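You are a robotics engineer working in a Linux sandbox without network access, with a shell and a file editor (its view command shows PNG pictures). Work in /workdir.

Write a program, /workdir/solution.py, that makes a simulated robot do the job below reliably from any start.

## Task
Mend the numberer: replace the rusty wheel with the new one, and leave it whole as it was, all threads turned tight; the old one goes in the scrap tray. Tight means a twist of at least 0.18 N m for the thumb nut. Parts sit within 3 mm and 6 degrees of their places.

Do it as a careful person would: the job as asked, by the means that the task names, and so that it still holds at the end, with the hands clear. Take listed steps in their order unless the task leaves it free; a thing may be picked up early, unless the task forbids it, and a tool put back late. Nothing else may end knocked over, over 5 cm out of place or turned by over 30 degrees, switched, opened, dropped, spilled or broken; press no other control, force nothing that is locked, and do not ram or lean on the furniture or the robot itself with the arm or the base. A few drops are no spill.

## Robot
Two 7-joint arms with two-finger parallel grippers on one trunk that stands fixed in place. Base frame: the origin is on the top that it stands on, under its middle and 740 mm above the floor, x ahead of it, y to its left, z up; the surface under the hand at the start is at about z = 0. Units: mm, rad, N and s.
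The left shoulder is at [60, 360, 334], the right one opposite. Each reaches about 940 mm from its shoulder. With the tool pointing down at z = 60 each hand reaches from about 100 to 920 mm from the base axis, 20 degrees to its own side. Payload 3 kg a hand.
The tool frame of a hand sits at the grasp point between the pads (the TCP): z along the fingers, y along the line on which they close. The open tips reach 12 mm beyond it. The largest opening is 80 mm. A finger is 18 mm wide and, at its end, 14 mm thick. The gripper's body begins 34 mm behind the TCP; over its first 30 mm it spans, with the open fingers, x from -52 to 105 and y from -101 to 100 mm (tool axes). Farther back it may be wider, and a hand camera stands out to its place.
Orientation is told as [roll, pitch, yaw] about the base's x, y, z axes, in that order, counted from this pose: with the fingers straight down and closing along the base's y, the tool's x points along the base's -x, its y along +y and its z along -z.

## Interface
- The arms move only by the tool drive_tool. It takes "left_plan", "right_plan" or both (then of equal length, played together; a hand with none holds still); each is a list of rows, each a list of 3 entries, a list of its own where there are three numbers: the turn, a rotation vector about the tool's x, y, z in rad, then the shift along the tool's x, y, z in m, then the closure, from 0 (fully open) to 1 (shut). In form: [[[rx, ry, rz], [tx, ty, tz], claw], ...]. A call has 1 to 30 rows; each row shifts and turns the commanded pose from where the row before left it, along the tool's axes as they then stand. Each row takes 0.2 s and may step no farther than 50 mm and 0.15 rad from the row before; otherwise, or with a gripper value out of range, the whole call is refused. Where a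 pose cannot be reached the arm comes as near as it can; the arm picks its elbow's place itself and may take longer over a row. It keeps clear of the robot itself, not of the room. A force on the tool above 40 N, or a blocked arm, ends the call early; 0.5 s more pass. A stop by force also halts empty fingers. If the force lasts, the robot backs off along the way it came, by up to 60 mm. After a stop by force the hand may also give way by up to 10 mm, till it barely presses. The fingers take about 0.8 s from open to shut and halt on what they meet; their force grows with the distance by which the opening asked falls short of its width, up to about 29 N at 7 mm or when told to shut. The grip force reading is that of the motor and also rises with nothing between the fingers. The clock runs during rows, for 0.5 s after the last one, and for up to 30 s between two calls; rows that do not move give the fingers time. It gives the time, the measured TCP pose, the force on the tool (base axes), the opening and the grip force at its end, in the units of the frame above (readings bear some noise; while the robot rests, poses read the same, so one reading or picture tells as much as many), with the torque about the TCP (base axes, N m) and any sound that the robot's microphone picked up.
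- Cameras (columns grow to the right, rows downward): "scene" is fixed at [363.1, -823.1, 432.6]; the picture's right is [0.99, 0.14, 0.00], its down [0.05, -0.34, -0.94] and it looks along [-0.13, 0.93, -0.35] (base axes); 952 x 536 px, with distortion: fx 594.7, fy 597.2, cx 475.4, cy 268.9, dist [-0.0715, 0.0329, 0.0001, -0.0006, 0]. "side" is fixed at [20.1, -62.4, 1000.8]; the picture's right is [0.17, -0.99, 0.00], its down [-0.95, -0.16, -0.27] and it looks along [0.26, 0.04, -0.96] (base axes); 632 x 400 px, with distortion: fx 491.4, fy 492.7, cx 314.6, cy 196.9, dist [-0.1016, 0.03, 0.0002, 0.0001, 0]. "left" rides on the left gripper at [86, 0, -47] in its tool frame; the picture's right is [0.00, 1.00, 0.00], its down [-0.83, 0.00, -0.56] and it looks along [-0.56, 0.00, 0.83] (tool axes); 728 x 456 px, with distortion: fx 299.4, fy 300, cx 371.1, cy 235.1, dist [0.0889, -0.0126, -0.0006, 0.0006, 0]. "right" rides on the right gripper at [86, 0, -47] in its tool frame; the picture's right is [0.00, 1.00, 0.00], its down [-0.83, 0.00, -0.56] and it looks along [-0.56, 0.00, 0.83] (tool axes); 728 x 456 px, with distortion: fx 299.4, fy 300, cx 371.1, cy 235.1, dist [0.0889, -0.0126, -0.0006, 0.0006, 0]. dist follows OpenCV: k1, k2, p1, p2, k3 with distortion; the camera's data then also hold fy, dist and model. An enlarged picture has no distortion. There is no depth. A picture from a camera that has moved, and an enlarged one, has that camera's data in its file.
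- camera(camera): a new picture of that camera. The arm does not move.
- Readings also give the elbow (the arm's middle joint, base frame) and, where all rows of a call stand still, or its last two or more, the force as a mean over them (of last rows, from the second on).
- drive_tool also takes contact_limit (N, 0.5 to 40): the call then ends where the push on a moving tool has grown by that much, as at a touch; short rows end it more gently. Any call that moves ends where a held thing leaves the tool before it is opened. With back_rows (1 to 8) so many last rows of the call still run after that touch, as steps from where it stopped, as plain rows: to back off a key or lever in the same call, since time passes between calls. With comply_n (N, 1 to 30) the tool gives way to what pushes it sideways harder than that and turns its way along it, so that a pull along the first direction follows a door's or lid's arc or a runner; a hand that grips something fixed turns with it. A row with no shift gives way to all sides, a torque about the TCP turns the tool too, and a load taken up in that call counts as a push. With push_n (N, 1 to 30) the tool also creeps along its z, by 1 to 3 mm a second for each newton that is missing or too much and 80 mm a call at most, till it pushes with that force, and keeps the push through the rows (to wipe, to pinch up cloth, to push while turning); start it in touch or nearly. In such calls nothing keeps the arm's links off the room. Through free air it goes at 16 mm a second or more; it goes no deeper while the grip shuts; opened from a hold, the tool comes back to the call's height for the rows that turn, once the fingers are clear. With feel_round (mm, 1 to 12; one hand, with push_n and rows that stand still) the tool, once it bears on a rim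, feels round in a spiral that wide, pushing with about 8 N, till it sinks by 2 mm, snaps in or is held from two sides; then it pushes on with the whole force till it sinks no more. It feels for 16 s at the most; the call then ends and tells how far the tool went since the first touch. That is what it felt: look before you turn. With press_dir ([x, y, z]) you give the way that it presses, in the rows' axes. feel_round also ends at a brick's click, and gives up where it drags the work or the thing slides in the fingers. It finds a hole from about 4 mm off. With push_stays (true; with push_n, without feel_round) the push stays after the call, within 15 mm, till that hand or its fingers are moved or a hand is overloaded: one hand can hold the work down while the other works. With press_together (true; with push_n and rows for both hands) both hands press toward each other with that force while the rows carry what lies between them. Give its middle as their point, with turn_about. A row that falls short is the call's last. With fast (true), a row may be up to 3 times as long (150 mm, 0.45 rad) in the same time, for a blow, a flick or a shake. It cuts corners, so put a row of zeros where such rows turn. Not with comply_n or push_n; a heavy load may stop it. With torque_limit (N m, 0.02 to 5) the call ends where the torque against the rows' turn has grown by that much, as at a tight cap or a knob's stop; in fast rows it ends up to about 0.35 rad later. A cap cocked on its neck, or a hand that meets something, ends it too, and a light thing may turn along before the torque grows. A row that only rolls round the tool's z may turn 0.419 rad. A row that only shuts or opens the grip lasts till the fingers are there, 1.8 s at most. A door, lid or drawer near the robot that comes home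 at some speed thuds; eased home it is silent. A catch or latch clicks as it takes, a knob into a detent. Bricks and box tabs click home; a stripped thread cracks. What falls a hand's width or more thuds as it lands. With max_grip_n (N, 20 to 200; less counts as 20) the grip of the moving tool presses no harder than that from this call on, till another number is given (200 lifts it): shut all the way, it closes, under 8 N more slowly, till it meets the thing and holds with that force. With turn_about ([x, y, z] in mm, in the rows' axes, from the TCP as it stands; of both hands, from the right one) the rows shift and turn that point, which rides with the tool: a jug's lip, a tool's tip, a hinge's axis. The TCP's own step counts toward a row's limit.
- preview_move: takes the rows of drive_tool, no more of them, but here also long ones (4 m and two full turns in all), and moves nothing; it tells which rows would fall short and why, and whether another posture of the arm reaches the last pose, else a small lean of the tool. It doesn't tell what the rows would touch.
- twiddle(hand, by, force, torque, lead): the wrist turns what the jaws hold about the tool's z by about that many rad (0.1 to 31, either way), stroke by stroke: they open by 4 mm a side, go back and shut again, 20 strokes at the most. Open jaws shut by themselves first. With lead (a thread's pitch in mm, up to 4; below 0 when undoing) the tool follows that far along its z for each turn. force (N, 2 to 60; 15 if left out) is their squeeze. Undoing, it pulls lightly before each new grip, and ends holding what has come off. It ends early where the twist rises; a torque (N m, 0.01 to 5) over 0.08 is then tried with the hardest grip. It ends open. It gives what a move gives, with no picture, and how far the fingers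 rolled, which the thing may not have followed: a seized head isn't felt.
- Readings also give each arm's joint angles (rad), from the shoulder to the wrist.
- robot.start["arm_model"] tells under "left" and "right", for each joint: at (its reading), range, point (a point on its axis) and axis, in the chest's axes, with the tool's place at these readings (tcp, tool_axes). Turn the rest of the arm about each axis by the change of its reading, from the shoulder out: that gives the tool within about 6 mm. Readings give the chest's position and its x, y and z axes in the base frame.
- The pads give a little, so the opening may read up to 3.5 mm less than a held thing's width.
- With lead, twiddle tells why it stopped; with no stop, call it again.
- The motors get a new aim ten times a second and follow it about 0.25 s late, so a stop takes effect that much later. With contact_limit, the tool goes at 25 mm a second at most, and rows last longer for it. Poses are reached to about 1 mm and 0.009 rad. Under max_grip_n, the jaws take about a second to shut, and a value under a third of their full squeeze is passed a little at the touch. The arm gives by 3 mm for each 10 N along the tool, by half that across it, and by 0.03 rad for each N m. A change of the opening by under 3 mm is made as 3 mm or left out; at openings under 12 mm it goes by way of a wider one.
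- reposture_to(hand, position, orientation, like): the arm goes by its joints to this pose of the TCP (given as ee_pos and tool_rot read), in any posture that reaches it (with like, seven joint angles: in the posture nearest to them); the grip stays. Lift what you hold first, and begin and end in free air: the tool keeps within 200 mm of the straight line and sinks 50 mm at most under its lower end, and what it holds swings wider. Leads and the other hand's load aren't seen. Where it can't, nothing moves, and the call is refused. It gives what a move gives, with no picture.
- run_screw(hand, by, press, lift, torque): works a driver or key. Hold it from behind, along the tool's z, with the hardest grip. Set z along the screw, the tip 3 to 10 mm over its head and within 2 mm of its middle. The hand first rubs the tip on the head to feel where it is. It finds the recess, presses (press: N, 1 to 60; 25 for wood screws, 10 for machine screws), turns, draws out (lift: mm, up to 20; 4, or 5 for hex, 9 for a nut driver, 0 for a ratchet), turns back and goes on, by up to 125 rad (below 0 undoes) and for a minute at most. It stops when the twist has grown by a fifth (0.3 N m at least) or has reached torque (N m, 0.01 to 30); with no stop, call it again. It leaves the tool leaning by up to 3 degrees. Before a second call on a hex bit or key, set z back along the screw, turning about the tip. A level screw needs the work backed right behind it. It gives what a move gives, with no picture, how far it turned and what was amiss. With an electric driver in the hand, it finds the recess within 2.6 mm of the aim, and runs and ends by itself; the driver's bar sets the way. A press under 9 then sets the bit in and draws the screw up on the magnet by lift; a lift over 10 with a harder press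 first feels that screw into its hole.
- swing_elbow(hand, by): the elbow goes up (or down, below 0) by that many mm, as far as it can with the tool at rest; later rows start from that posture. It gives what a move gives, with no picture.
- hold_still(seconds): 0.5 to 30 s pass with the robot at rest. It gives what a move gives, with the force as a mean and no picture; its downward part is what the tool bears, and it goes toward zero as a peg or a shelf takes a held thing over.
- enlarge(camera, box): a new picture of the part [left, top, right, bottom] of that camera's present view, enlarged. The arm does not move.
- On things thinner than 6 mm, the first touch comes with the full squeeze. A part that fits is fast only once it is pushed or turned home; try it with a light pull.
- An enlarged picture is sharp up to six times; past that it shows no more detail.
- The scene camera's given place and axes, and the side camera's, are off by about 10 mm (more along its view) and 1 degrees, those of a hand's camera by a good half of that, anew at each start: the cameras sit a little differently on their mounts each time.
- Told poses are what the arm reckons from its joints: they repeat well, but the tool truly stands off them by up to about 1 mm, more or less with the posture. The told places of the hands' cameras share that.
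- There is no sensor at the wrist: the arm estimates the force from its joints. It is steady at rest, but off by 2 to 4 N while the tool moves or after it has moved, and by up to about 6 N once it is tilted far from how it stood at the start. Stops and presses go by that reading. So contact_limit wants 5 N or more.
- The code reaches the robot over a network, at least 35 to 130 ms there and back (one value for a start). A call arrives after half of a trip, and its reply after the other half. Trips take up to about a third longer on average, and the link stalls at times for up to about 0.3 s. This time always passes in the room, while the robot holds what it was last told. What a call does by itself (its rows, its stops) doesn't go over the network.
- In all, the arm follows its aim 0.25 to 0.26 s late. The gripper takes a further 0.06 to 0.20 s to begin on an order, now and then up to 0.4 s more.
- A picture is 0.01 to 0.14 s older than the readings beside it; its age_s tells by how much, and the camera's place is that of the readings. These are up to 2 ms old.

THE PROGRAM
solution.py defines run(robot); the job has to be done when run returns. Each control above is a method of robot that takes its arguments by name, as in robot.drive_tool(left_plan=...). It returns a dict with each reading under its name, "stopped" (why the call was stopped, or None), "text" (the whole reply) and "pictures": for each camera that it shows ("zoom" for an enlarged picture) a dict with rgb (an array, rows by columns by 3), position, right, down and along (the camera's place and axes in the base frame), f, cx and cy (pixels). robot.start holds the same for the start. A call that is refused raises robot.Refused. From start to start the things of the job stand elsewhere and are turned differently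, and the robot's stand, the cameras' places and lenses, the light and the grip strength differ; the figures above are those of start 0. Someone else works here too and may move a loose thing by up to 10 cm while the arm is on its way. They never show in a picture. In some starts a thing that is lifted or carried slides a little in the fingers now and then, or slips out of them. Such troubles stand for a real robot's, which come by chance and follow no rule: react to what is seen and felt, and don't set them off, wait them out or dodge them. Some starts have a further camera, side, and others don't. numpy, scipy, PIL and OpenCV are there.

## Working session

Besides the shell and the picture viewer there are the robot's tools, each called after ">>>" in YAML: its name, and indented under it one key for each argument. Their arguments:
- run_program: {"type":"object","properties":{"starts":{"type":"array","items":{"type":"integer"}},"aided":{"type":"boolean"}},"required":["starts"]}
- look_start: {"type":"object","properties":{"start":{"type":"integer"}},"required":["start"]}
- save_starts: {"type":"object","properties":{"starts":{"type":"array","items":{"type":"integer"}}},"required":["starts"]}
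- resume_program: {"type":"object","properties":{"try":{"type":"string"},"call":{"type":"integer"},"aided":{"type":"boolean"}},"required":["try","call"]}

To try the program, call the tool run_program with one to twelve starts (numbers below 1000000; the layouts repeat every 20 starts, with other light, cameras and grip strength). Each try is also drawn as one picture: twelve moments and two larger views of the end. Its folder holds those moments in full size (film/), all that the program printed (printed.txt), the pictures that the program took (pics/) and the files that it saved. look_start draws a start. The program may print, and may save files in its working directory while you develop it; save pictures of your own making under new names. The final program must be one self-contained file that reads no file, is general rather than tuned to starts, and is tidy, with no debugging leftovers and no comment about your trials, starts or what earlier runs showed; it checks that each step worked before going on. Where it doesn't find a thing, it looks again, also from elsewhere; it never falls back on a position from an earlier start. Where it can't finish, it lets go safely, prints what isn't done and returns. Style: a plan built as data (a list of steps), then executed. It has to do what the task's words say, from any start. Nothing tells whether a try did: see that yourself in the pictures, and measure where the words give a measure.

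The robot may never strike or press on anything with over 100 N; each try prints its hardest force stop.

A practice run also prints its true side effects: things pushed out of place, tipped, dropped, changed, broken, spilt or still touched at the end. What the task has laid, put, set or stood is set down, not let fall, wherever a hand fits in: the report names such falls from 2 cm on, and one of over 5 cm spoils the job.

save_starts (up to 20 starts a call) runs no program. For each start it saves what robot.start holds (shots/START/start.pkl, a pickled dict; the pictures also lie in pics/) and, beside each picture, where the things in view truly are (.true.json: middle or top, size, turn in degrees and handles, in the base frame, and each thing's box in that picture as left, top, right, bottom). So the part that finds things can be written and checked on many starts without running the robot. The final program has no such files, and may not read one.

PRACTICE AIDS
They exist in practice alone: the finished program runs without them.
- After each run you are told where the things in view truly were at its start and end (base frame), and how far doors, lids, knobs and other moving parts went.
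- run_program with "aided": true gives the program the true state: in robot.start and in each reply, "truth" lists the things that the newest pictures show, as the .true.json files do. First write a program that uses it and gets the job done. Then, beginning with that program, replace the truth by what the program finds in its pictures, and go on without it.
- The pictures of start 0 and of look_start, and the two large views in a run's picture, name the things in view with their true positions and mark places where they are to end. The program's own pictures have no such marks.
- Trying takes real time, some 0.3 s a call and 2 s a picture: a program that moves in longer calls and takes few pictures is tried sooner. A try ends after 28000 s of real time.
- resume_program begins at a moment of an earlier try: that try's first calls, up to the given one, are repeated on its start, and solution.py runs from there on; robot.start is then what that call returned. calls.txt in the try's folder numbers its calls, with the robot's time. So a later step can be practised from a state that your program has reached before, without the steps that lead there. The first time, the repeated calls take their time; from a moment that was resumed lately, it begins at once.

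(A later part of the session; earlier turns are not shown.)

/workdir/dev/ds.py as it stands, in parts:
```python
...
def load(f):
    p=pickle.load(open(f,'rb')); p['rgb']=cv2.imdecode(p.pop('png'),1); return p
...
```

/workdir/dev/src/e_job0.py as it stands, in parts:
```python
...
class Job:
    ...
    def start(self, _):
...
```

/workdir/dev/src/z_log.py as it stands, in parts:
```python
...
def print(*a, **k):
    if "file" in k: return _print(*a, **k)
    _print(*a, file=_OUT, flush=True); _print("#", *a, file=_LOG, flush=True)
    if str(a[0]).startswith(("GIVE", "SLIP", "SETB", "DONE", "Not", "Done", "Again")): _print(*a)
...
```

```bash
cd /workdir/dev; cat src/d_eyes.py
```

```text
# ---------------------------------------------------------------- digits

def arc(y, radius, start=0, end=360, tall=1.0):
    angles = np.radians(np.linspace(start, end, 18))
    return list(zip(radius * np.cos(angles), y + tall * radius * np.sin(angles)))


def drawn(stroke):
    """A digit's stroke (mm) as a picture with 4 pixels to the mm."""
    picture = np.zeros((96, 56), np.uint8)
    cv2.polylines(picture, [np.rint(np.multiply(stroke, 8) + (27.5, 47.5)).astype(np.int32)], False, 255, 11)
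    return cv2.GaussianBlur(cv2.resize(picture.astype(np.float32), (28, 48), interpolation=cv2.INTER_AREA), (0, 0), 1)


NINE = arc(1.9, 2.55, -20, 340) + [(0.9, -2.6), (-1.7, -4.8)]
DIGITS = [drawn(stroke) for stroke in (
    arc(0, 2.5, tall=1.75),
    [(-1.7, 2.7), (0.2, 4.7), (0.2, -4.5)],
    arc(2.3, 2.35, 170, -40) + [(-2.6, -4.5), (2.6, -4.5)],
    arc(2.25, 2.2, 150, -90) + arc(-2.2, 2.45, 90, -155),
    [(1.2, -4.5), (1.2, 4.7), (-2.8, -1.8), (2.6, -1.8)],
    [(2.2, 4.2), (-1.9, 4.2)] + arc(-2, 2.55, 135, -150),
    np.negative(NINE),
    [(-2.5, 4.4), (2.5, 4.4), (-0.8, -4.5)],
    arc(2.3, 2.1, -90, 270) + arc(-2.15, 2.45, 90, 450),
    NINE)]
FACE = np.stack(np.meshgrid(23.0, np.arange(-6.625, 6.7, 0.25), np.arange(0.525, 8.3, 0.25)), -1)[:, 0]


def facing_flats(view, place, others):
    """The flats of a wheel that show well: number, how squarely they are seen, and their picture."""
    for k in range(10):
        points = carry(place, carry(pose(yaw=k * FLAT), FACE))
        sight = view.eye - points.mean((0, 1))
        square = sight @ matrix(chain(place, pose(yaw=k * FLAT)))[:3, 0] / np.linalg.norm(sight)
        if square > 0.42 and view.shows(points[4::9, 4::8].reshape(-1, 3), others).all():
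            yield k, square, view.colours(points)


def digit_shift(flats):
    """By how many digits the flats' print is ahead of their numbers, or None if that is unclear."""
    scores, weight = np.zeros(10), 1e-6
    for k, square, picture in flats:
        grey = np.sqrt(picture.mean(-1)).astype(np.float32)
        scores += square * np.roll([cv2.matchTemplate(grey, d, cv2.TM_CCOEFF_NORMED).max() for d in DIGITS], -k)
        weight += square
    second, best = np.sort(scores)[-2:] / weight
    return int(scores.argmax()) if best > 0.4 and best > second + 0.1 else None


def rustiness(colours):
    red, _, blue = np.median(colours.reshape(-1, 3), 0)
    return math.log((red + 2) / (blue + 2))


# ---------------------------------------------------------------- finding things

SURE = 0.52                          # the share of a shape's edges that has to show
LEVEL = (4, 4, 0.4, 0.003, 0.003, 0.2)           # how far a fit may change a pose
SEATED = (1.5, 1.5, 1.5, 0.003, 0.003, 0.2)
FREE = (4, 4, 4, 0.1, 0.1, 0.2)
MOUNT_SPREAD = (5, 5, 6, 9, 9, 9)


def crossings(a, b):
    """The points that both views show, placed where their rays cross."""
    sift = cv2.SIFT_create(contrastThreshold=0.02)
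    (keys_a, marks_a), (keys_b, marks_b) = (
        sift.detectAndCompute(cv2.cvtColor(view.rgb, cv2.COLOR_RGB2GRAY), None) for view in (a, b))
    pairs = cv2.BFMatcher(crossCheck=True).match(marks_a, marks_b)
    u, v = a.rays([keys_a[p.queryIdx].pt for p in pairs]), b.rays([keys_b[p.trainIdx].pt for p in pairs])
    normal = np.cross(u, v)
    size = np.linalg.norm(normal, axis=1) + 1e-9
    depth = (np.cross(b.eye - a.eye, v) * normal).sum(1) / size ** 2
    return (a.eye + u * depth[:, None])[(np.abs(normal @ (b.eye - a.eye)) < 4 * size) & (depth > 150)]


def is_red(view):
    return view.rgb[..., 0] > 1.7 * view.rgb[..., 1] + 8


class Eyes:
    """Finds things with the camera on the hand."""

    def __init__(self, hand, room):
        self.hand, self.room = hand, room
        self.mount, self.rust_limit = np.zeros(6), None
        picture = hand.robot.start["pictures"][hand.side]
        self.lens, self.bulge = View(picture, hand.pose, hand.width, self.mount), picture["dist"][0]

    def view(self, point=None, half=0.0):
        """A new picture: all of it, or enlarged to reach half (mm) from the point."""
        lens = self.lens
        middle = reach = lens.size / 2
        if point is not None:
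            twin = carry(chain(lens.hand_pose, inverse(self.hand.pose)), point)
            flat = (lens.project(twin, self.mount) - lens.centre) / lens.f
            reach = reach * np.clip(half * lens.scale(twin) / reach[1], 0.17, 1)
            middle = np.clip(lens.centre + lens.f * flat * (1 + self.bulge * flat @ flat), reach, lens.size - reach)
        box = [int(v) for v in (*(middle - reach), *(middle + reach))]
        picture = self.hand.robot.enlarge(camera=self.hand.side, box=box)["pictures"]["zoom"]
        return View(picture, self.hand.pose, self.hand.width, self.mount)

    def covers(self, without=(), margin=0.0):
        """All that can stand between the camera and a thing."""
        boxes, load = self.room.boxes(without), self.hand.load
        if load and load not in without:
            boxes.append((chain(self.hand.pose, load.held), load.kind.low, load.kind.high))
        return [([block(low, high, margin)], place) for place, low, high in boxes]

    def find_leaflet(self, a, b):
        """The leaflet's box, from the print that lies on a slope; its unseen ends count in full."""
        a.mount = b.mount = self.mount
        points = crossings(a, b)
        points = points[(points[:, 2] > 15) & (points[:, 2] < 290)]
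        page = points[:0]
        for yaw in np.arange(-1.3, 1.3, 0.015):
            foot = points @ [math.cos(yaw), math.sin(yaw), -1 / math.tan(LEAFLET_SLOPE)]
            page = max([page, *(points[np.abs(foot - f) < 4] for f in foot)], key=len)
        if len(page) < 20:
            return None
        normal = np.linalg.svd(page - page.mean(0), full_matrices=False)[2][2]
        turn = pose(yaw=math.atan(normal[1] / normal[0]))
        ahead, across, up = carry(inverse(turn), page).T
        foot = np.median(ahead - up / math.tan(LEAFLET_SLOPE))
        (length, width), (right, left) = LEAFLET_SIZE, np.sort(across)[[1, -2]]
        return (chain(turn, pose(foot, lean=-LEAFLET_SLOPE)), (-8, left - width, -400), (length, right + width, 0))

    def find_numberer(self, view):
        covers, ring = self.covers(), np.c_[polygon(9, 12), np.zeros(12)]
        for peak in view.peaks(view.busy * ~is_red(view), 100, self.covers(margin=20))[:3]:
            close = self.view(peak[:3], 120)
            place, _ = close.match(NUMBERER_SHAPE, [chain(peak + pose(yaw=yaw), pose(-17))
                                                    for yaw in np.arange(0, TURN, 0.12)], 35, LEVEL, covers)
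            for guess in (place, chain(place, pose(38, yaw=math.pi))):
                place, share = close.match(NUMBERER_SHAPE, [guess], 30, LEVEL, covers)
                nut, bridge = (np.median(close.colours(carry(place, ring + at))[:, 0])
                               for at in ((0, 0, NUT_SEAT + 16), (POST, 0, NUT_SEAT)))
                if share > SURE and nut < 0.8 * bridge:
                    return at_height(place, 0) * [1, 1, 1, 0, 0, 1]
        return None

    def find_tray(self, view):
        covers, red = self.covers(["tray"]), is_red(view)
        for peak in view.peaks(red, 100, covers)[:1]:
            guesses = [peak + pose(yaw=yaw) for yaw in np.arange(0, math.pi, 0.1)]
            place, share = view.silhouette(red).match(TRAY_SHAPE, guesses, 35, LEVEL, covers)
            if share > SURE:
                return at_height(place, 0)
        return None

    def calibrate(self, views):
        """Fit the camera's mount and the numberer's place to views of it from all round."""
        def top(numberer):
            nut = (NUT.shape, raised(numberer, NUT_SEAT))
            return [(BRIDGE.shape, raised(numberer, BRIDGE_SEAT), [nut]), (*nut, [])]

        rough, middle = self.room.numberer, (21, 0, NUT_SEAT)
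        shape, place, others = top(rough)[0]
        seen = [v.project(carry(at_height(v.slide(shape, place, 25, others)[1], 0), middle)) for v in views]
        spread = np.r_[MOUNT_SPREAD, 10, 10, 0.5, 0.05, [0.25] * 3 * len(views)]

        def misses(x):
            point = carry(rough + pose(*x[6:]), middle)
            return np.concatenate([x / spread[:8]] + [(v.project(point, x[:6]) - pixel) / (0.7 * v.scale(point))
                                                      for v, pixel in zip(views, seen)])

        def sightings(x):
            for view, wobble in zip(views, x[10:].reshape(-1, 3)):
                numberer = rough + pose(*(x[6:9] + wobble), yaw=x[9])
                for sighting in (*top(numberer), (BASE_SHAPE, numberer, [(tower, numberer)])):
                    yield (view, x[:6], *sighting)

        tower = [block((-25, -25, STACK_FOOT), (25, 25, 117)), block((0, -15, BRIDGE_SEAT), (60, 15, NUT_SEAT))]
        x = np.zeros(len(spread))
        x[:8] = least_squares(misses, x[:8], loss="soft_l1").x
        x = settle(x, spread, sightings, (14, 10, 7, 5, 3, 3))
        shares = [view.agreement(*rest).mean() for view, _, *rest in sightings(x) if rest[0] is BRIDGE.shape]
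        if min(shares) < 0.45 or np.mean(shares) < SURE:
            return None
        self.mount = x[:6]
        return at_height(rough + pose(*x[6:8], yaw=x[9]), 0)

    def read_stack(self, views, wheels):
        """Note which of the wheels is rusty and how their digits stand."""
        covers = self.covers(wheels)
        flats = [[flat for view in views for flat in facing_flats(view, wheel.pose, covers)] for wheel in wheels]
        if not all(flats):
            return False
        rust = [rustiness(np.array([picture for _, _, picture in seen])) for seen in flats]
        shift = digit_shift(sum(flats, []))
        second, most = sorted(rust)[-2:]
        if shift is None or most < second + 0.2:
            return False
        self.rust_limit = (most + second) / 2
        for wheel, level in zip(wheels, rust):
            wheel.rusty = level > self.rust_limit
            wheel.seat[5] -= shift * FLAT
        return True

    def close_up(self, part, place, margin):
        return self.view(carry(place, part.kind.middle), 0.6 * (part.kind.high[0] - part.kind.low[0]) + margin + 6)

    def fit(self, view, part, place, turns, radius, spread):
        """The part's pose near that place, turned by any of the turns, and how surely it is there."""
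        kind = part.kind
        guesses = [part.turned(place, turn) for turn in (turns if kind is not NUT else [0])]
        place, share = view.match(kind.shape, guesses, radius, spread, self.covers([part], -0.5))
        face = view.colours(carry(place, np.c_[polygon(12 if kind is NUT else 19, 20), np.full(20, kind.middle[2])]))
        if kind is not BRIDGE and (rustiness(face) > self.rust_limit) != part.rusty:
            share = 0.0
        return place, share

    def sight(self, part, place, radius, spread=LEVEL):
        """The part's pose if it lies about as at that place, or else None."""
        place, share = self.fit(self.close_up(part, place, radius), part, place, np.arange(-4, 5) * 0.04, radius, spread)
        return place if share > SURE else None

    def on_spindle(self, part):
        """The pose of a part that has dropped back onto the spindle, or None."""
        home = self.room.home(part)
        levels = {WHEEL: (home[2], BRIDGE_SEAT - 1), BRIDGE: (home[2], 103), NUT: (home[2], THREAD_START)}[part.kind]
        view = self.close_up(part, at_height(home, levels[1]), 12)
        fits = [self.fit(view, part, at_height(home, z), part.kind.yaws, 4, FREE) for z in levels]
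        fits = [(share, place) for place, share in fits
                if share > SURE and apart(place, home) < 5 and place[2] > home[2] - 4]
        return max(fits, key=lambda fit: fit[0])[1] if fits else None

    def search(self, part, view):
        """Look closely at all that the view shows on the table, then on the base and in the tray."""
        room, kind = self.room, part.kind
        places = [(peak, 25) for peak in view.peaks(view.busy, 30, self.covers(margin=6))[:6]]
        places += [(chain(room.numberer, pose(18, z=BASE_TOP)), 60), (raised(room.tray, TRAY_FLOOR), 60)]
        for place, radius in places:
            place = chain(place, pose(-kind.middle[0]))
            close = self.close_up(part, place, radius)
            place, share = self.fit(close, part, place, kind.yaws, radius, LEVEL)
            if kind is BRIDGE:
                other_way = self.fit(close, part, part.turned(place, math.pi), [0], 3, LEVEL)
                place, share = max((place, share), other_way, key=lambda fit: fit[1])
            if share > SURE:
                return place
        return None

    def in_hand(self, part):
        """See how the part sits in the fingers now, and read its digits if they are unknown."""
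        hand, kind = self.hand, part.kind
        expected = chain(hand.pose, part.held)
        view = self.view(carry(expected, kind.middle), 46)
        ahead, _, up = carry(part.held, kind.middle) - carry(inverse(hand.pose), view.eye)
        ray = pose(lean=math.atan2(-up, ahead))

        def held(x):
            return chain(pose(*carry(ray, x[:3]), lean=x[3]), part.held)

        slid = chain(inverse(hand.pose), view.slide(kind.shape, expected, 8)[1])
        across = carry(inverse(ray), (slid - part.held)[:3])[2]
        spread = (0.1, 0.3, 3, 0.005) if kind is NUT else (3, 0.5, 3, 0.06)     # the pads hide the nut's width
        x = settle((0, 0, across, 0), spread, lambda x: [(view, self.mount, kind.shape, chain(hand.pose, held(x)), ())],
                   (14, 10, 7, 5, 3, 3))
        place = chain(hand.pose, held(x))
        if np.mean(view.agreement(kind.shape, place)) < SURE:
            return False
        part.held = held(x)
        shift = digit_shift(facing_flats(view, place, ())) if part.unread else None
        if shift is not None:
            part.held, part.unread = chain(part.held, pose(yaw=-shift * FLAT)), False
        return True
```

```bash
cd /workdir/dev; cat src/e_job.py
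```

```text
# ---------------------------------------------------------------- the job

TIGHT = 0.3                          # N m asked of the wrist, well over the 0.18 needed
MID_YAW = -1.7                       # the middle of the left wrist's range
YAW_REACH = 2.3
OUT_OF_THE_WAY = pose(360, -450, 550)            # for the right hand
NEUTRAL = pose(350, 0, 330, lean=0.3, yaw=-0.8)
LOOKOUTS = [pose(400, 70, 400, lean=0.4), pose(400, -70, 400, lean=0.4),
            pose(340, -200, 400, lean=0.55), pose(480, -60, 400, lean=0.6),
            pose(480, 90, 400, lean=0.6), pose(340, 180, 400, lean=0.55)]
ROUND_THE_NUMBERER = [pose(z=240, lean=0.6), pose(z=145), pose(-45, 0, 130, lean=-0.2),
                      pose(0, 45, 130, lean=-0.2, yaw=-1.57), pose(z=145, yaw=-1.57), pose(z=145, yaw=-3.14),
                      pose(z=200, lean=0.3, yaw=-3.6), pose(z=150, lean=LEAN, yaw=-2.2)]
PARKING = np.array([(x, y, 5.0) for x in range(180, 560, 20) for y in range(-300, 301, 20)
                    if math.hypot(x - 60, abs(y) - 360) > 210])


def hand_at(place, grip):
    return chain(place, grip, MID_YAW)


class Job:
    """The steps of the job. Each goes on from the state that it finds, so it can be tried again."""

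    def __init__(self, robot):
        self.hand, self.idle = Hand(robot, "left"), Hand(robot, "right")
        self.wheels = [Part(f"wheel {k + 1}", WHEEL, pose(z=STACK_FOOT + k * WHEEL_HEIGHT, yaw=math.pi))
                       for k in range(WHEEL_COUNT)]
        self.bridge = Part("bridge", BRIDGE, pose(z=BRIDGE_SEAT))
        self.nut = Part("thumb nut", NUT, pose(z=NUT_SEAT))
        self.spare = Part("new wheel", WHEEL, None, "lost")
        self.room = Room([*self.wheels, self.bridge, self.nut, self.spare])
        self.eyes = Eyes(self.hand, self.room)
        self.overview = self.posture = None

    # ---- ways and grips

    def route(self, goal):
        """A way to the goal that goes up or down, across and up or down again, or None."""
        hand, start = self.hand, self.hand.aim
        body = hand_points(hand.width, hand.load)

        def room(*corners):
            return self.room.room_along(between(corners[0], corners, 15, 0.12), body)

        margins = [min(14, room(end) - 3) for end in (start, goal)]
        heights = sorted({start[2], goal[2], 70, 110, 150, 200, 260, 330, 400},
                         key=lambda z: (round(abs(z - start[2]) + abs(z - goal[2])), -z))
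        for z in (z for z in heights if z >= min(start[2], goal[2])):
            a, b = at_height(start, z), at_height(goal, z)
            if room(start, a) > margins[0] and room(b, goal) > margins[1]:
                for detour in ([], [np.r_[NEUTRAL[:2], (a + b)[2:] / 2]]):
                    way = [a, *detour, b, goal]
                    if room(*way[:-1]) > 14 and hand.reaches(*way):
                        return [p for p, before in zip(way, [start] + way) if not np.allclose(p, before)]
        return None

    def travel(self, goal):
        way = self.route(goal)
        if way is None:
            raise Setback("there is no clear way for the hand")
        self.hand.move(*way)

    def visits(self, goals):
        """Go to each of the goals that can be reached."""
        for goal in goals:
            way = self.route(goal)
            if way is not None:
                self.hand.move(*way)
                yield goal

    def best_grip(self, part, place, grips, need):
        """The roomiest of the grips that the arm can take on the part at that place, or None."""
        body, options = hand_points(part.kind.opening), []
        for grip in grips:
            goal = hand_at(place, grip)
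            if abs(goal[5] - MID_YAW) < YAW_REACH and (goal[4] < 0.5 or goal[5] > -3.0):
                room = self.room.room_along([raised(goal, dz) for dz in (0, 10, 25, 50, 90, 130)], body, [part])
                if room > need:
                    options.append((3 * abs(goal[5] - MID_YAW) + 12 * abs(grip[4]) - 3 * min(room, 15), goal, grip))
        for _, goal, grip in sorted(options, key=lambda option: option[0]):
            if self.hand.reaches(at_height(self.hand.aim, 200), at_height(goal, 200), goal):
                return grip
        return None

    def free_place(self, part):
        """Where to lay the held part so that it can be taken again for the spindle."""
        room, kind = self.room, part.kind
        free = room.clearance(PARKING[:, None]) > 55
        for other in room.parts:
            if other.state == "loose":
                free &= np.linalg.norm(PARKING - carry(other.pose, other.kind.middle), axis=1) > 95
        options = [(point, turn) for point in PARKING[free] for turn in FLAT * np.arange(-4, 6)]
        for point, turn in sorted(options, key=lambda o: apart(o[0], room.numberer) + 25 * abs(o[1])):
            place = chain(pose(*point[:2], yaw=room.home(part)[5] + turn), pose(-kind.middle[0]))
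            if all(self.best_grip(part, place, grips, 15) is not None
                   for grips in ([inverse(part.held)], kind.seat_grips)):
                return place
        raise GiveUp("there is no free place on the table")

    # ---- taking and leaving

    def close_on(self, part, grip):
        hand, goal = self.hand, hand_at(part.pose, grip)
        hand.move(raised(goal, 20), step=20)
        if hand.lower(goal[2], 8) > goal[2] + 2.5:
            raise Setback(f"the fingers met something above the {part.name}")
        if abs(hand.jaws(0) - part.kind.width) > 2:
            raise Setback(f"the fingers did not close on the {part.name}")
        part.held = inverse(grip)
        part.held[[0, 2]] = chain(inverse(hand.pose), part.pose)[[0, 2]]
        part.state, hand.load = "held", part

    def let_go(self, part, opening):
        """Open, back off and leave the part as lost until it has been seen again."""
        hand = self.hand
        part.pose, part.state, hand.load = chain(hand.pose, part.held), "lost", None
        hand.jaws(opening)
        hand.move(raised(hand.aim, 35), step=12)

    def confirm(self, part, place, state):
        seen = self.eyes.sight(part, place, 10)
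        if seen is None:
            part.state = "lost"
            raise Setback(f"the {part.name} is not where it was")
        part.pose, part.state = at_height(seen, place[2]), state

    def pick(self, part, *choices):
        """Pick up a loose part, with a grip from the first of the choices that has room for one."""
        hand = self.hand
        needs = [(grips, 4) for grips in choices] + [(choices[-1], -3)]
        grip = next((g for g in (self.best_grip(part, part.pose, *need) for need in needs) if g is not None), None)
        if grip is None:
            part.state = "lost"
            raise Setback(f"there is no room to take the {part.name}")
        hand.jaws(part.kind.opening)
        self.travel(raised(hand_at(part.pose, grip), 35))
        self.confirm(part, part.pose, "loose")
        self.close_on(part, grip)
        hand.move(raised(hand.aim, 40), step=12)

    def lift_off(self, part):
        hand, grip = self.hand, part.kind.seat_grips[0]
        hover = at_height(hand_at(part.pose, grip), 150)
        hand.jaws(part.kind.opening)
        self.travel(hover)
        posture = hand.joints
        self.close_on(part, grip)
        if part.kind is NUT:
            part.state, hand.load = "askew", None
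            if "come off" not in self.twirl(-31, lead=-PITCH):
                raise Setback("the thumb nut has not come off")
            part.state, hand.load, hand.opening = "held", part, 0
            hand.move(raised(hand.aim, 15), step=5)
            hand.move(at_height(hand.aim, 170))
            hand.reposture(at_height(hover, 170), posture)
        else:
            hand.move(raised(hand.aim, STUD_TIP + 4 - part.pose[2]), step=8)
            hand.move(raised(hand.aim, 22))

    def twirl(self, by, **options):
        """Turn the nut until the wrist tells of a stop."""
        stops = (self.hand.twiddle(by=by, force=20, **options) for _ in range(6))
        return next((stop for stop in stops if stop), "")

    def take(self, part, *choices):
        if part.state in ("seated", "askew"):
            self.lift_off(part)
        elif part.state == "loose":
            self.pick(part, *choices, part.kind.grips)

    def park(self, part):
        hand = self.hand
        doubt = 12 if self.eyes.in_hand(part) else 30
        place = self.free_place(part)
        goal = hand_at(place, inverse(part.held))
        self.travel(raised(goal, 40))
        hand.move(raised(goal, doubt), step=15)
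        hand.lower(goal[2] - 4, 6)
        self.let_go(part, part.kind.opening)
        self.confirm(part, place, "loose")

    def note_on_spindle(self, part, seen):
        """Record a part that has been seen on the spindle, at home or not."""
        home = self.room.home(part)
        turn = {WHEEL: wrap(seen[5] - home[5], FLAT), BRIDGE: wrap(seen[5] - home[5]), NUT: 0.0}[part.kind]
        if abs(seen[2] - home[2]) < 2.5 and abs(turn) < 0.06 and not part.unread:
            part.state, part.pose = "seated", home
        else:
            part.state, part.pose = "askew", np.r_[seen[:3], 0, 0, home[5] + turn]

    def slip_on(self, part, seat):
        """Lower the held part over the spindle to its seat, feeling for the way where it rests."""
        hand = self.hand
        goal = hand_at(seat, inverse(part.held))
        tip = raised(goal, STUD_TIP - seat[2])
        hand.reposture(raised(tip, 24), hand.joints)
        hand.move(raised(tip, 5), step=10)
        play = 1.6 if part.kind is NUT else 2.2
        for _ in range(6):
            if hand.lower(goal[2] - 2, 8) < goal[2] + play or hand.feel(3) < goal[2] + play:
                return hand.pose[2] > goal[2] - 1.8 or hand.lower(goal[2] - 6, 8) > goal[2] - 5
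            if apart(hand.aim, goal) > 4:
                hand.move(raised(hand.aim, 3), at_height(goal, hand.aim[2] + 3), step=4)
        return False

    # ---- the steps

    def clear_view(self):
        self.idle.move(at_height(self.idle.aim, 480), OUT_OF_THE_WAY)
        self.hand.move(at_height(self.hand.aim, 420))

    def survey(self):
        room, views = self.room, []
        for _ in self.visits(LOOKOUTS):
            views.append(self.eyes.view())
            if room.leaflet is None and len(views) > 1:
                self.overview = views[-2:]
                room.leaflet = self.eyes.find_leaflet(*self.overview)
            if room.leaflet is not None or len(views) == len(LOOKOUTS):
                place = self.eyes.find_numberer(views[-1])
                if place is not None:
                    room.place_numberer(place)
                    self.travel(NEUTRAL)
                    self.posture = self.hand.joints
                    return
        raise Setback("the numberer is not in sight")

    def inspect(self):
        room, eyes = self.room, self.eyes
        views = [eyes.view(carry(room.numberer, (20, 0, 75)), 62)
                 for _ in self.visits([hand_at(room.numberer, p) for p in ROUND_THE_NUMBERER])]
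        place = eyes.calibrate(views) if len(views) > 4 else None
        if place is None:
            self.survey()
            raise Setback("the numberer could not be measured")
        room.place_numberer(place)
        room.leaflet = eyes.find_leaflet(*self.overview) or room.leaflet
        if not eyes.read_stack(views, self.wheels):
            raise Setback("the wheels could not be told apart")
        room.place_numberer(place)
        self.spare.seat = next(wheel.seat for wheel in self.wheels if wheel.rusty)

    def locate(self, part):
        """Find a lost part again, on the spindle or wherever else it lies."""
        if part.state != "lost":
            return
        room, eyes = self.room, self.eyes
        part.unread = part.kind is WHEEL and not part.rusty
        if part.pose is not None and part.pose[2] > STACK_FOOT - 5:
            self.travel(hand_at(room.numberer, pose(z=165, lean=0.5, yaw=-0.6)))
            seen = eyes.on_spindle(part)
            if seen is not None:
                return self.note_on_spindle(part, seen)
        self.hand.jaws(80)
        for _ in self.visits(sorted(LOOKOUTS, key=lambda p: apart(p, self.hand.aim))):
            view = eyes.view()
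            tray = eyes.find_tray(view)
            room.tray = room.tray if tray is None else tray
            seen = eyes.search(part, view) if room.tray is not None else None
            if seen is not None:
                part.pose, part.state = seen, "loose"
                return
        raise Setback(f"the {part.name} is not in sight")

    def lay_aside(self, part):
        self.locate(part)
        if part.state != "loose":
            self.take(part)
            self.park(part)

    def in_tray(self, part):
        x, y, z = carry(inverse(self.room.tray), carry(part.pose, part.kind.middle))
        return part.state == "loose" and abs(x) < 52 and abs(y) < 37 and z < 20

    def sight_tray(self):
        """Look for the tray from here, and tell whether it stands where it was thought to."""
        before, seen = self.room.tray, self.eyes.find_tray(self.eyes.view())
        self.room.tray = before if seen is None else seen
        return seen is not None and apart(seen, before) < 8 and abs(wrap(seen[5] - before[5], math.pi)) < 0.12

    def tray_pose(self, part):
        """The hand's pose for standing the held wheel on the tray's floor, leaning less if it must."""
        room, body, options = self.room, hand_points(54), []
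        rim = carry(part.held, np.c_[polygon(24, 20), np.zeros(20)])
        for upright in (0, 0.15, 0.3):
            for yaw in np.arange(-3.8, 0.6, 0.2):
                goal = pose(lean=inverse(part.held)[4] - upright, yaw=yaw)
                points = carry(goal, rim)
                goal[:3] = *(room.tray[:2] - points[:, :2].mean(0)), TRAY_FLOOR - points[:, 2].min()
                room_left = room.room_along([raised(goal, dz) for dz in (8, 15, 30, 55)], body) - 8
                if room_left > -1:
                    options.append((20 * upright - min(room_left, 8), goal))
        for _, goal in sorted(options, key=lambda option: option[0]):
            if self.hand.reaches(at_height(goal, 190), goal):
                return goal
        raise Setback("the scrap tray is out of reach")

    def scrap(self, part):
        hand, room = self.hand, self.room
        self.locate(part)
        if not self.in_tray(part):
            self.take(part)
            lean = inverse(part.held)[4]
            for _ in range(4):
                self.travel(pose(room.tray[0] + 60, room.tray[1] - 40, 190, lean=max(lean, 0.4), yaw=-0.6))
                if self.sight_tray():
                    break
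            else:
                raise Setback("the scrap tray is not in sight")
            self.eyes.in_hand(part)
            goal = self.tray_pose(part)
            self.travel(raised(goal, 60))
            hand.move(raised(goal, 36))
            if hand.lower(goal[2] - 4, 6) > goal[2] + 6:
                raise Setback("the wheel met the tray's rim")
            self.let_go(part, 54)
            self.confirm(part, np.r_[part.pose[:2], TRAY_FLOOR, 0, 0, part.pose[5]], "loose")
            self.travel(pose(room.tray[0] + 60, room.tray[1] - 40, 190, lean=0.6, yaw=-0.6))
            self.sight_tray()
            if not self.in_tray(part):
                raise Setback("the rusty wheel lies outside the tray")
        part.state = "scrapped"
        self.rest()

    def ready_for_seat(self, part):
        """Whether the part is held the right way round for its seat."""
        now = matrix(inverse(part.held))
        return not part.unread and any(
            Rotation.from_matrix(now[:3, :3].T @ matrix(grip)[:3, :3]).magnitude() < 0.1
            and np.linalg.norm(now[:3, 3] - grip[:3]) < 5 for grip in part.kind.seat_grips)

    def seat_of(self, part):
        home = self.room.home(part)
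        return np.r_[home[:2], THREAD_START, 0, 0, home[5] + part.held[5]] if part.kind is NUT else home

    def fit(self, part):
        hand = self.hand
        self.locate(part)
        if part.state == "seated":
            return
        for _ in range(4):
            self.take(part, *([] if part.unread else [part.kind.seat_grips]))
            if self.ready_for_seat(part):
                self.travel(hand_at(at_height(self.seat_of(part), STUD_TIP + 24), inverse(part.held)))
                if self.eyes.in_hand(part) and self.ready_for_seat(part):
                    break
            self.park(part)
        else:
            raise Setback(f"the {part.name} could not be taken the right way round")
        hover, posture = hand.aim, hand.joints
        if not self.slip_on(part, self.seat_of(part)):
            hand.move(at_height(hand.aim, hover[2]), step=8)
            self.park(part)
            raise Setback(f"the {part.name} did not go onto the spindle")
        if part.kind is NUT:
            part.state, part.pose, hand.load = "lost", self.room.home(part), None
            self.twirl(31, lead=PITCH, torque=0.1)
            hand.jaws(NUT.opening)
            hand.move(at_height(hand.aim, hover[2]))
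            hand.reposture(hover, posture)
        else:
            self.let_go(part, part.kind.opening)
            hand.move(at_height(hand.aim, 150))
        seen = self.eyes.sight(part, self.room.home(part), 3, SEATED)
        if seen is not None:
            self.note_on_spindle(part, seen)
        if part.state != "seated":
            raise Setback(f"the {part.name} does not sit in its place")

    def tighten(self, nut):
        hand = self.hand
        self.fit(nut)
        goal = hand_at(nut.pose, NUT.seat_grips[0])
        hand.jaws(NUT.opening)
        self.travel(raised(goal, 35))
        posture = hand.joints
        hand.move(raised(goal, 13))
        hand.lower(goal[2])
        stop = hand.twiddle(by=2, force=20, torque=TIGHT)
        hand.jaws(NUT.opening)
        hand.move(raised(hand.aim, 35), step=12)
        hand.reposture(raised(goal, 35), posture)
        slipped_at = re.search(r"at about ([\d.]+) N m", stop)
        if "rose to the torque" not in stop and not (slipped_at and float(slipped_at[1]) > 0.22):
            raise Setback("the thumb nut is not tight yet")
        self.rest()

    def rest(self):
        self.travel(NEUTRAL)
        self.hand.reposture(NEUTRAL, self.posture)

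    # ---- carrying out a plan

    def back_off(self):
        """After a setback, bring the hand up into free air."""
        hand, part = self.hand, self.hand.load
        if part and hand.width < part.kind.width - 8:
            part.pose, part.state, hand.load = chain(hand.pose, part.held), "lost", None
        if not hand.load and hand.width < 40:
            hand.jaws(44)
        elif not hand.load and hand.opening < hand.width:
            hand.jaws(hand.width + 12)
        if hand.aim[2] < 180:
            hand.move(at_height(hand.aim, 180), step=10)

    def attempt(self, step, *parts):
        for tries in range(8):
            try:
                if tries:
                    self.back_off()
                if tries > 1 and self.posture:
                    self.rest()
                return step(*parts)
            except (Setback, self.hand.robot.Refused) as trouble:
                reason = str(trouble)
                print(f"Again, as {reason}.")
        raise GiveUp(reason)

    def carry_out(self, plan):
        for number, (_, step, *parts) in enumerate(plan):
            try:
                self.attempt(step, *parts)
            except GiveUp as trouble:
                print(f"Not done, as {trouble}:", "; ".join(words for words, *_ in plan[number:]))
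                self.stand_down()
                return False
        return True

    def stand_down(self):
        """Put down what the hand holds, and move it clear as far as that is possible."""
        for step in (self.back_off, lambda: self.hand.load and self.park(self.hand.load), self.back_off):
            with contextlib.suppress(Setback, GiveUp, self.hand.robot.Refused):
                step()


def preparation(job):
    return [("clear the view", job.clear_view),
            ("find the numberer", job.survey),
            ("measure it and find its rusty wheel", job.inspect),
            ("find the new wheel and the scrap tray, to begin the repair", job.locate, job.spare)]


def repair(job):
    level = next(k for k, wheel in enumerate(job.wheels) if wheel.rusty)
    above = [*job.wheels[level + 1:], job.bridge, job.nut]
    return [*((f"take off the {part.name}", job.lay_aside, part) for part in reversed(above)),
            ("scrap the rusty wheel", job.scrap, job.wheels[level]),
            *((f"put on the {part.name}", job.fit, part) for part in (job.spare, *above)),
            ("tighten the thumb nut", job.tighten, job.nut)]


def run(robot):
    job = Job(robot)
    if job.carry_out(preparation(job)) and job.carry_out(repair(job)):
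        print("Done: the numberer is mended and the rusty wheel lies in the scrap tray.")
```

```bash
cd /workdir/dev; cat src/z_log.py; cat src/x_elbow.py; cat kin.py; cat vlib.py; cat ds.py
```

```text
# ---- dev logging
import pickle as _pk
np.set_printoptions(precision=2, suppress=True, linewidth=200)
_N = [0]
def dev_keep(tag, pic, hand, truth):
    d = {k: v for k, v in pic.items() if k != "rgb"}
    d.update(png=cv2.imencode(".png", pic["rgb"])[1], tag=tag, hand=hand.pose, width=hand.width, truth=truth, clock=hand.reply["clock"],
             held=None if hand.load is None else hand.load.held)
    _pk.dump(d, open("p%03d.pkl" % _N[0], "wb")); _N[0] += 1
_LOG = open("moves.txt", "w"); _OUT = open("out.txt", "w"); _print = print
def print(*a, **k):
    if "file" in k: return _print(*a, **k)
    _print(*a, file=_OUT, flush=True); _print("#", *a, file=_LOG, flush=True)
    if str(a[0]).startswith(("GIVE", "SLIP", "SETB", "DONE", "Not", "Done", "Again")): _print(*a)
def _logged(name):
    f = getattr(Hand, name)
    def g(self, *a, **k):
        try: return f(self, *a, **k)
        finally:
            r = self.reply; e = self.pose - self.aim; L = self.load
            tr = [(t["centre"], t["yaw"], t["tilt"]) for t in r.get("truth", []) if L and "centre" in t and np.linalg.norm(np.array(t["centre"]) - self.pose[:3]) < 25]
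            print(r["clock"], name, list(k), self.aim, "err", e[:3], (e[3:] * 1000).round(), "F", r[self.side + "_ft_force"], "w", self.width, "E", np.round(r[self.side + "_elbow"]), "Q", np.array(self.joints), (r["stopped"] or "")[:150],
                  [(k2, v) for k2, v in r.items() if not k2.startswith(("left", "right", "chest", "truth", "text", "pictures", "stop", "clock", "arm_"))] or "", tr or "", file=_LOG, flush=True)
    setattr(Hand, name, g)
for _n in ("drive", "twiddle", "reposture"): _logged(_n)
if "Job" in globals():
    _view = Eyes.view; _TRUTH = [[]]
    def _v(self, point=None, half=0.0):
        R = self.hand.robot; e = R.enlarge
        class W:
            def __getattr__(s, k): return getattr(R, k)
            def enlarge(s, **k):
                r = e(**k); _TRUTH[0] = r.get("truth", []); return r
        self.hand.robot = W()
        try: v = _view(self, point, half)
        finally: self.hand.robot = R
        import sys; tag = sys._getframe(1).f_code.co_name
        if tag == "close_up": tag = sys._getframe(2).f_code.co_name
        print("   pic", _N[0], tag); dev_keep(tag, {**v.picture, "mount": self.mount}, self.hand, _TRUTH[0]); return v
    Eyes.view = _v
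    def _traced(cls, name):
        f = getattr(cls, name)
        def g(self, *a, **k):
            P = [x for x in a if isinstance(x, Part)]
            if cls is Job: print("STEP", name, *[(p.name, p.state, "unread" * p.unread) for p in P], self.hand.reply["clock"])
            h = P[0].held if P else None; r = f(self, *a, **k)
            if name == "in_hand": print("   in_hand", r, (P[0].held - h) * [1, 1, 1, 57, 57, 57], "unread" * P[0].unread)
            elif name == "calibrate": print("   calibrate", r, self.mount)
            elif name == "fit" and cls is Eyes: print("   fit", r[0], round(r[1], 2), "from", a[2][[0, 1, 2, 5]])
            elif cls is Eyes or r is not None: print("   ", name, r if name != "find_leaflet" else r and r[0])
            return r
        setattr(cls, name, g)
    for _n in "survey inspect locate lay_aside scrap fit tighten pick park lift_off slip_on back_off twirl".split(): _traced(Job, _n)
    for _n in "find_leaflet find_numberer find_tray calibrate read_stack fit in_hand".split(): _traced(Eyes, _n)
    _ds = digit_shift
    def digit_shift(flats):
        flats = list(flats); s, w = np.zeros(10), 1e-6
        for k, q, p in flats:
            s += q * np.roll([cv2.matchTemplate(np.sqrt(p.mean(-1)).astype(np.float32), d, cv2.TM_CCOEFF_NORMED).max() for d in DIGITS], -k); w += q
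        print("   digits", len(flats), s.argmax(), np.sort(s)[-2:] / w); return _ds(flats)
def run(robot):
    h = Hand(robot, "left"); print("DONE", h.pose, h.reading("elbow"), h.joints)
    r = robot.camera(camera="scene"); cv2.imwrite("scene.png", r["pictures"]["scene"]["rgb"][..., ::-1])
    r = robot.swing_elbow(hand="left", by=300); print("DONE", r["left_elbow"], r["left_joint angles"], r["left_ee_pos"], r["stopped"], r["text"][:300])
import numpy as np, pickle
from scipy.spatial.transform import Rotation as Rot
from scipy.optimize import least_squares
S=pickle.load(open('/workdir/shots/0/start.pkl','rb'))
R0=np.diag([-1.,1,-1])
def ori(yaw,lean): return Rot.from_euler('xyz',[0,lean,yaw]).as_matrix()@R0
def fk(side,q):
    m=S['arm_model'][side]; R=np.eye(3); t=np.zeros(3); pts=[]
    for i in range(7):
        p=np.array(m['point'][i]); pts.append(R@p+t+[0,0,334])
        a=np.array(m['axis'][i]); a/=np.linalg.norm(a)
        Q=Rot.from_rotvec(a*(q[i]-m['at'][i])).as_matrix()
        t=R@(p-Q@p)+t; R=R@Q
    return R@np.array(m['tcp'])+t+[0,0,334], R@np.array(m['tool_axes']).T, pts
def ik(side,p,R,q0):
    lo,hi=np.array(S['arm_model'][side]['range']).T
    def f(q):
        P,Q,pts=fk(side,q)
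        return np.r_[P-p,200*Rot.from_matrix(R.T@Q).as_rotvec(),0.3*q[2]]
    r=least_squares(f,np.clip(q0,lo+1e-3,hi-1e-3),bounds=(lo,hi))
    return r.x,np.linalg.norm(r.fun[:6]),np.minimum(r.x-lo,hi-r.x)
if __name__=='__main__':
    np.set_printoptions(precision=2,suppress=True,linewidth=200)
    for side in ('right','left'):
      for P in ([285,-75],[385,-25],[235,25]):
        for yaw in (-54,-18,18,54,126,162,198,234):
            best=None
            for q7 in (-2.5,0,1.5):
                q0=np.array([.9,0,0,2.5,0,.7,q7])
                out=[ik(side,np.array(P+[z]),ori(np.radians(yaw),.63),q0) for z in (69,150)]
                s=sum(o[1] for o in out)-min(o[2].min() for o in out)
                if best is None or s<best[0]: best=(s,out)
            o=best[1]
            print(side,P,yaw,'err %.1f %.1f'%(o[0][1],o[1][1]),'margin %.2f j%d'%(min(x[2].min() for x in o),o[0][2].argmin()+1),o[0][0])
import sys,os,time; sys.path.insert(0,'/workdir/dev')
from ds import *
for f in ('a_core','b_hand','c_room','d_vision','d_eyes'):
    if os.path.exists('/workdir/dev/src/%s.py'%f): exec(compile(open('/workdir/dev/src/%s.py'%f).read(),f,'exec'))
np.set_printoptions(precision=2,suppress=True,linewidth=220)
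def view(p,mount):
    if 'dist' in p and p['dist'] is not None:
        K=np.array([[p['f'],0,p['cx']],[0,p['fy'],p['cy']],[0,0,1]]); K2=K.copy(); K2[1,1]=p['f']
        p=dict(p,rgb=cv2.undistort(p['rgb'],K,np.array(p['dist']),None,K2))
    v=View(p,p['hand'],p['width'],np.array(mount,float)); v.p=p; return v
def tposes(p,name):
    out=[]
    for t in p['truth']:
        if t['name']==name and 'centre' in t:
            c=np.array(t['centre']); yaw=math.radians(t['yaw'])
            if 'wheel' in name: q=pose(*(c-[0,0,6]),yaw=yaw+1.5*math.pi)
            elif 'bridge' in name: q=chain(pose(*c,yaw=yaw+math.pi/2),pose(-21,0,-4.5))
            elif 'nut' in name: q=pose(*(c-[0,0,8.5]),yaw=yaw)
            else: q=pose(*c[:2],yaw=yaw)
            out.append(q)
    return out
def overlay(v,items,im=None,r=1):
    im=v.rgb.copy() if im is None else im
    for shape,place,*o in items: dots(im,v.project(carry(place,v.edges(shape,place,o[0] if o else ())[0])),r=r)
    return im
RUNS=[os.path.basename(r) for r in sorted(glob.glob('/workdir/runs/016*')+glob.glob('/workdir/runs/019*')) if not r.endswith('016_start5')]
SUR=['020_start%d'%k for k in range(10)]+['021_start%d'%k for k in range(10,20)]
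class FakeHand:
    load=None; side='left'
class FakeEyes(Eyes):
    def __init__(s,room,mount=np.zeros(6)): s.room=room; s.hand=FakeHand(); s.mount=np.array(mount,float)
    def use(s,p): s.p=p; s.hand.pose=p['hand']; return s.view()
    def view(s,point=None,half=0): return view(s.p,s.mount)
def parts():
    return [Part('w%d'%i,WHEEL,pose(z=30+12*i,yaw=math.pi)) for i in range(5)]+[Part('bridge',BRIDGE,pose(z=91)),Part('nut',NUT,pose(z=100))]
def ttray(P):
    tt=[t_ for p in P for t_ in p['truth'] if 'tray' in t_['name']][0]; return pose(*(tt.get('top') or tt['centre'])[:2],yaw=math.radians(tt['yaw']))
import pickle,cv2,glob,numpy as np
def load(f):
    p=pickle.load(open(f,'rb')); p['rgb']=cv2.imdecode(p.pop('png'),1); return p
def pics(run,tag=''):
    out=[]
    for f in sorted(glob.glob('/workdir/runs/%s/p[0-9]*.pkl'%run)):
        p=pickle.load(open(f,'rb'))
        if p['tag'].startswith(tag): p['rgb']=cv2.imdecode(p.pop('png'),1); p['file']=f; out.append(p)
    return out
def sheet(ims,name='/workdir/dev/m.png',cols=3,w=520):
    ims=[cv2.resize(i,(w,int(i.shape[0]*w/i.shape[1])),interpolation=cv2.INTER_AREA) for i in ims]
    h=max(i.shape[0] for i in ims); W=np.zeros((h*((len(ims)+cols-1)//cols),cols*w,3),np.uint8)
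    for k,i in enumerate(ims): W[k//cols*h:k//cols*h+i.shape[0],k%cols*w:k%cols*w+w]=i if i.ndim==3 else i[...,None]
    cv2.imwrite(name,W[...,::-1])
def dots(im,uv,c=(0,255,0),r=1):
    for u in uv:
        if np.all(np.abs(u)<5000): cv2.circle(im,(int(u[0]*8),int(u[1]*8)),int(8*r),c,-1,cv2.LINE_AA,3)
    return im
```

>>> resume_program:
  try: "runs/023_start2"
  call: 129
  aided: true

```text
start 2: the program ran to its end; ended at 329 s after 2 calls; force stops 0; side effects: head wheel rusty is still touched; picture: runs/024_start2/film.png
truly, at the start (base frame, mm): wheel middle [335.0, -75.0, 36.0], turned -90.0 degrees; wheel middle [335.0, -75.0, 48.0], turned -90.0 degrees; wheel middle [289.0, -205.0, 6.0], turned -162.0 degrees; wheel middle [335.0, -75.0, 72.0], turned -90.0 degrees; wheel middle [335.0, -75.0, 84.0], turned -90.0 degrees; brass bridge middle [356.0, -75.0, 96.0], turned -90.0 degrees; thumb nut middle [335.0, -75.0, 108.0], turned -90.0 degrees; rusty wheel middle [335.0, -75.0, 60.0], turned -90.0 degrees; scrap tray top [234.0, 200.0, 4.0], turned -118.0 degrees; numberer leaflet middle [577.0, 29.0, 133.0], turned -80.0 degrees
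truly, at the end (base frame, mm): wheel middle [335.0, -75.0, 36.0], turned -90.0 degrees; wheel middle [335.0, -75.0, 48.0], turned -90.0 degrees; wheel middle [289.0, -205.0, 6.0], turned -162.0 degrees; wheel middle [180.0, -160.0, 6.0], turned -54.0 degrees; wheel middle [400.0, -199.0, 6.0], turned -90.0 degrees; brass bridge middle [240.0, 20.0, 5.0], turned -90.0 degrees; thumb nut middle [240.0, -80.0, 9.0], turned -94.0 degrees; rusty wheel middle [302.0, 112.0, 179.0], turned -18.0 degrees; scrap tray top [234.0, 200.0, 4.0], turned -118.0 degrees; scrap tray middle [234.0, 200.0, 16.0], turned -118.0 degrees; numberer leaflet middle [577.0, 29.0, 133.0], turned -80.0 degrees
DONE [303.1  110.4  189.     0.     0.65  -0.94] [317.1, 454.0, 512.1] [-0.658, 0.976, 1.58, 2.34, -0.733, 1.712, 0.604]
DONE [132.0, 299.8, 646.8] [-0.091, 0.052, 0.925, 2.41, -0.101, 1.353, -0.033] [303.0, 110.4, 188.7] None clock: 329.0
left_ee_pos: [303.0, 110.4, 188.7]
left_tool_rot: [0.004, 0.651, -0.935]
left_ft_force: [3.0, 0.1, -1.5]
left_torque: [0.05, 0.18, 0.06]
left_width: 44.4
left_finger_force: 35.3
left_joint angles: [-0.091, 0.052, 0.925, 2.41, -0.101, 1.353, -0.033]
left_elbow: [132.0, 299.8, 646.8]
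left
```

```bash
cd /workdir; ls runs/024_start2 runs/024_start2/film; python -c "
import pickle,numpy as np
S=pickle.load(open('shots/0/start.pkl','rb'))
m=S['arm_model']['left']
for k,v in m.items(): print(k,np.round(v,3).tolist())
"; sed -n 120,140p runs/023_start2/calls.txt | cut -c1-250
```

```text
runs/024_start2:
calls.txt
film
film.png
moves.txt
out.txt
pics
printed.txt
scene.png
solution.py

runs/024_start2/film:
00_0s.png
01_13s.png
02_18s.png
03_30s.png
04_42s.png
05_127s.png
06_202s.png
07_246s.png
08_274s.png
09_307s.png
10_327s.png
11_329s.png
at [0.123, -0.257, 0.115, 2.232, 0.032, 1.165, 0.221]
range [[-2.862, 2.862], [-1.728, 1.728], [-2.862, 2.862], [0.105, 3.037], [-2.862, 2.862], [-0.576, 3.124], [-3.648, 2.077]]
point [[60.0, 360.0, 0.0], [60.0, 360.0, 0.0], [-19.7, 369.9, 305.7], [57.8, 350.7, 326.5], [433.1, 263.4, 250.6], [433.1, 263.4, 250.6], [518.9, 244.0, 143.6]]
axis [[0.0, 0.0, -1.0], [0.123, 0.992, 0.0], [0.252, -0.031, -0.967], [0.232, 0.972, 0.029], [-0.896, 0.202, 0.395], [0.22, 0.976, 0.0], [0.0, -0.0, 1.0]]
120 310.7 s drive_tool
121 310.8 s preview_move
122 313.4 s drive_tool
123 314.6 s drive_tool
124 317.2 s drive_tool
125 319.1 s drive_tool
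126 321.2 s drive_tool
127 322.0 s drive_tool
128 322.1 s preview_move
129 326.5 s drive_tool
130 326.6 s preview_move
131 328.6 s drive_tool
132 328.7 s preview_move
133 330.8 s drive_tool
134 330.9 s preview_move
135 333.1 s drive_tool
136 333.3 s preview_move
137 335.9 s drive_tool
138 336.0 s preview_move
139 337.5 s drive_tool
140 340.7 s reposture_toTraceback (most recent call last):
  File "<string>", line 5, in <module>
    for k,v in m.items(): print(k,np.round(v,3).tolist())
                                  ~~~~~~~~^^^^^
    return _wrapfunc(a, 'round', decimals=decimals, out=out)
    return _wrapit(obj, method, *args, **kwds)
    result = getattr(arr, method)(*args, **kwds)
numpy._core._exceptions._UFuncOutputCastingError: Cannot cast ufunc 'multiply' output from dtype('float64') to dtype('bool') with casting rule 'same_kind'
```

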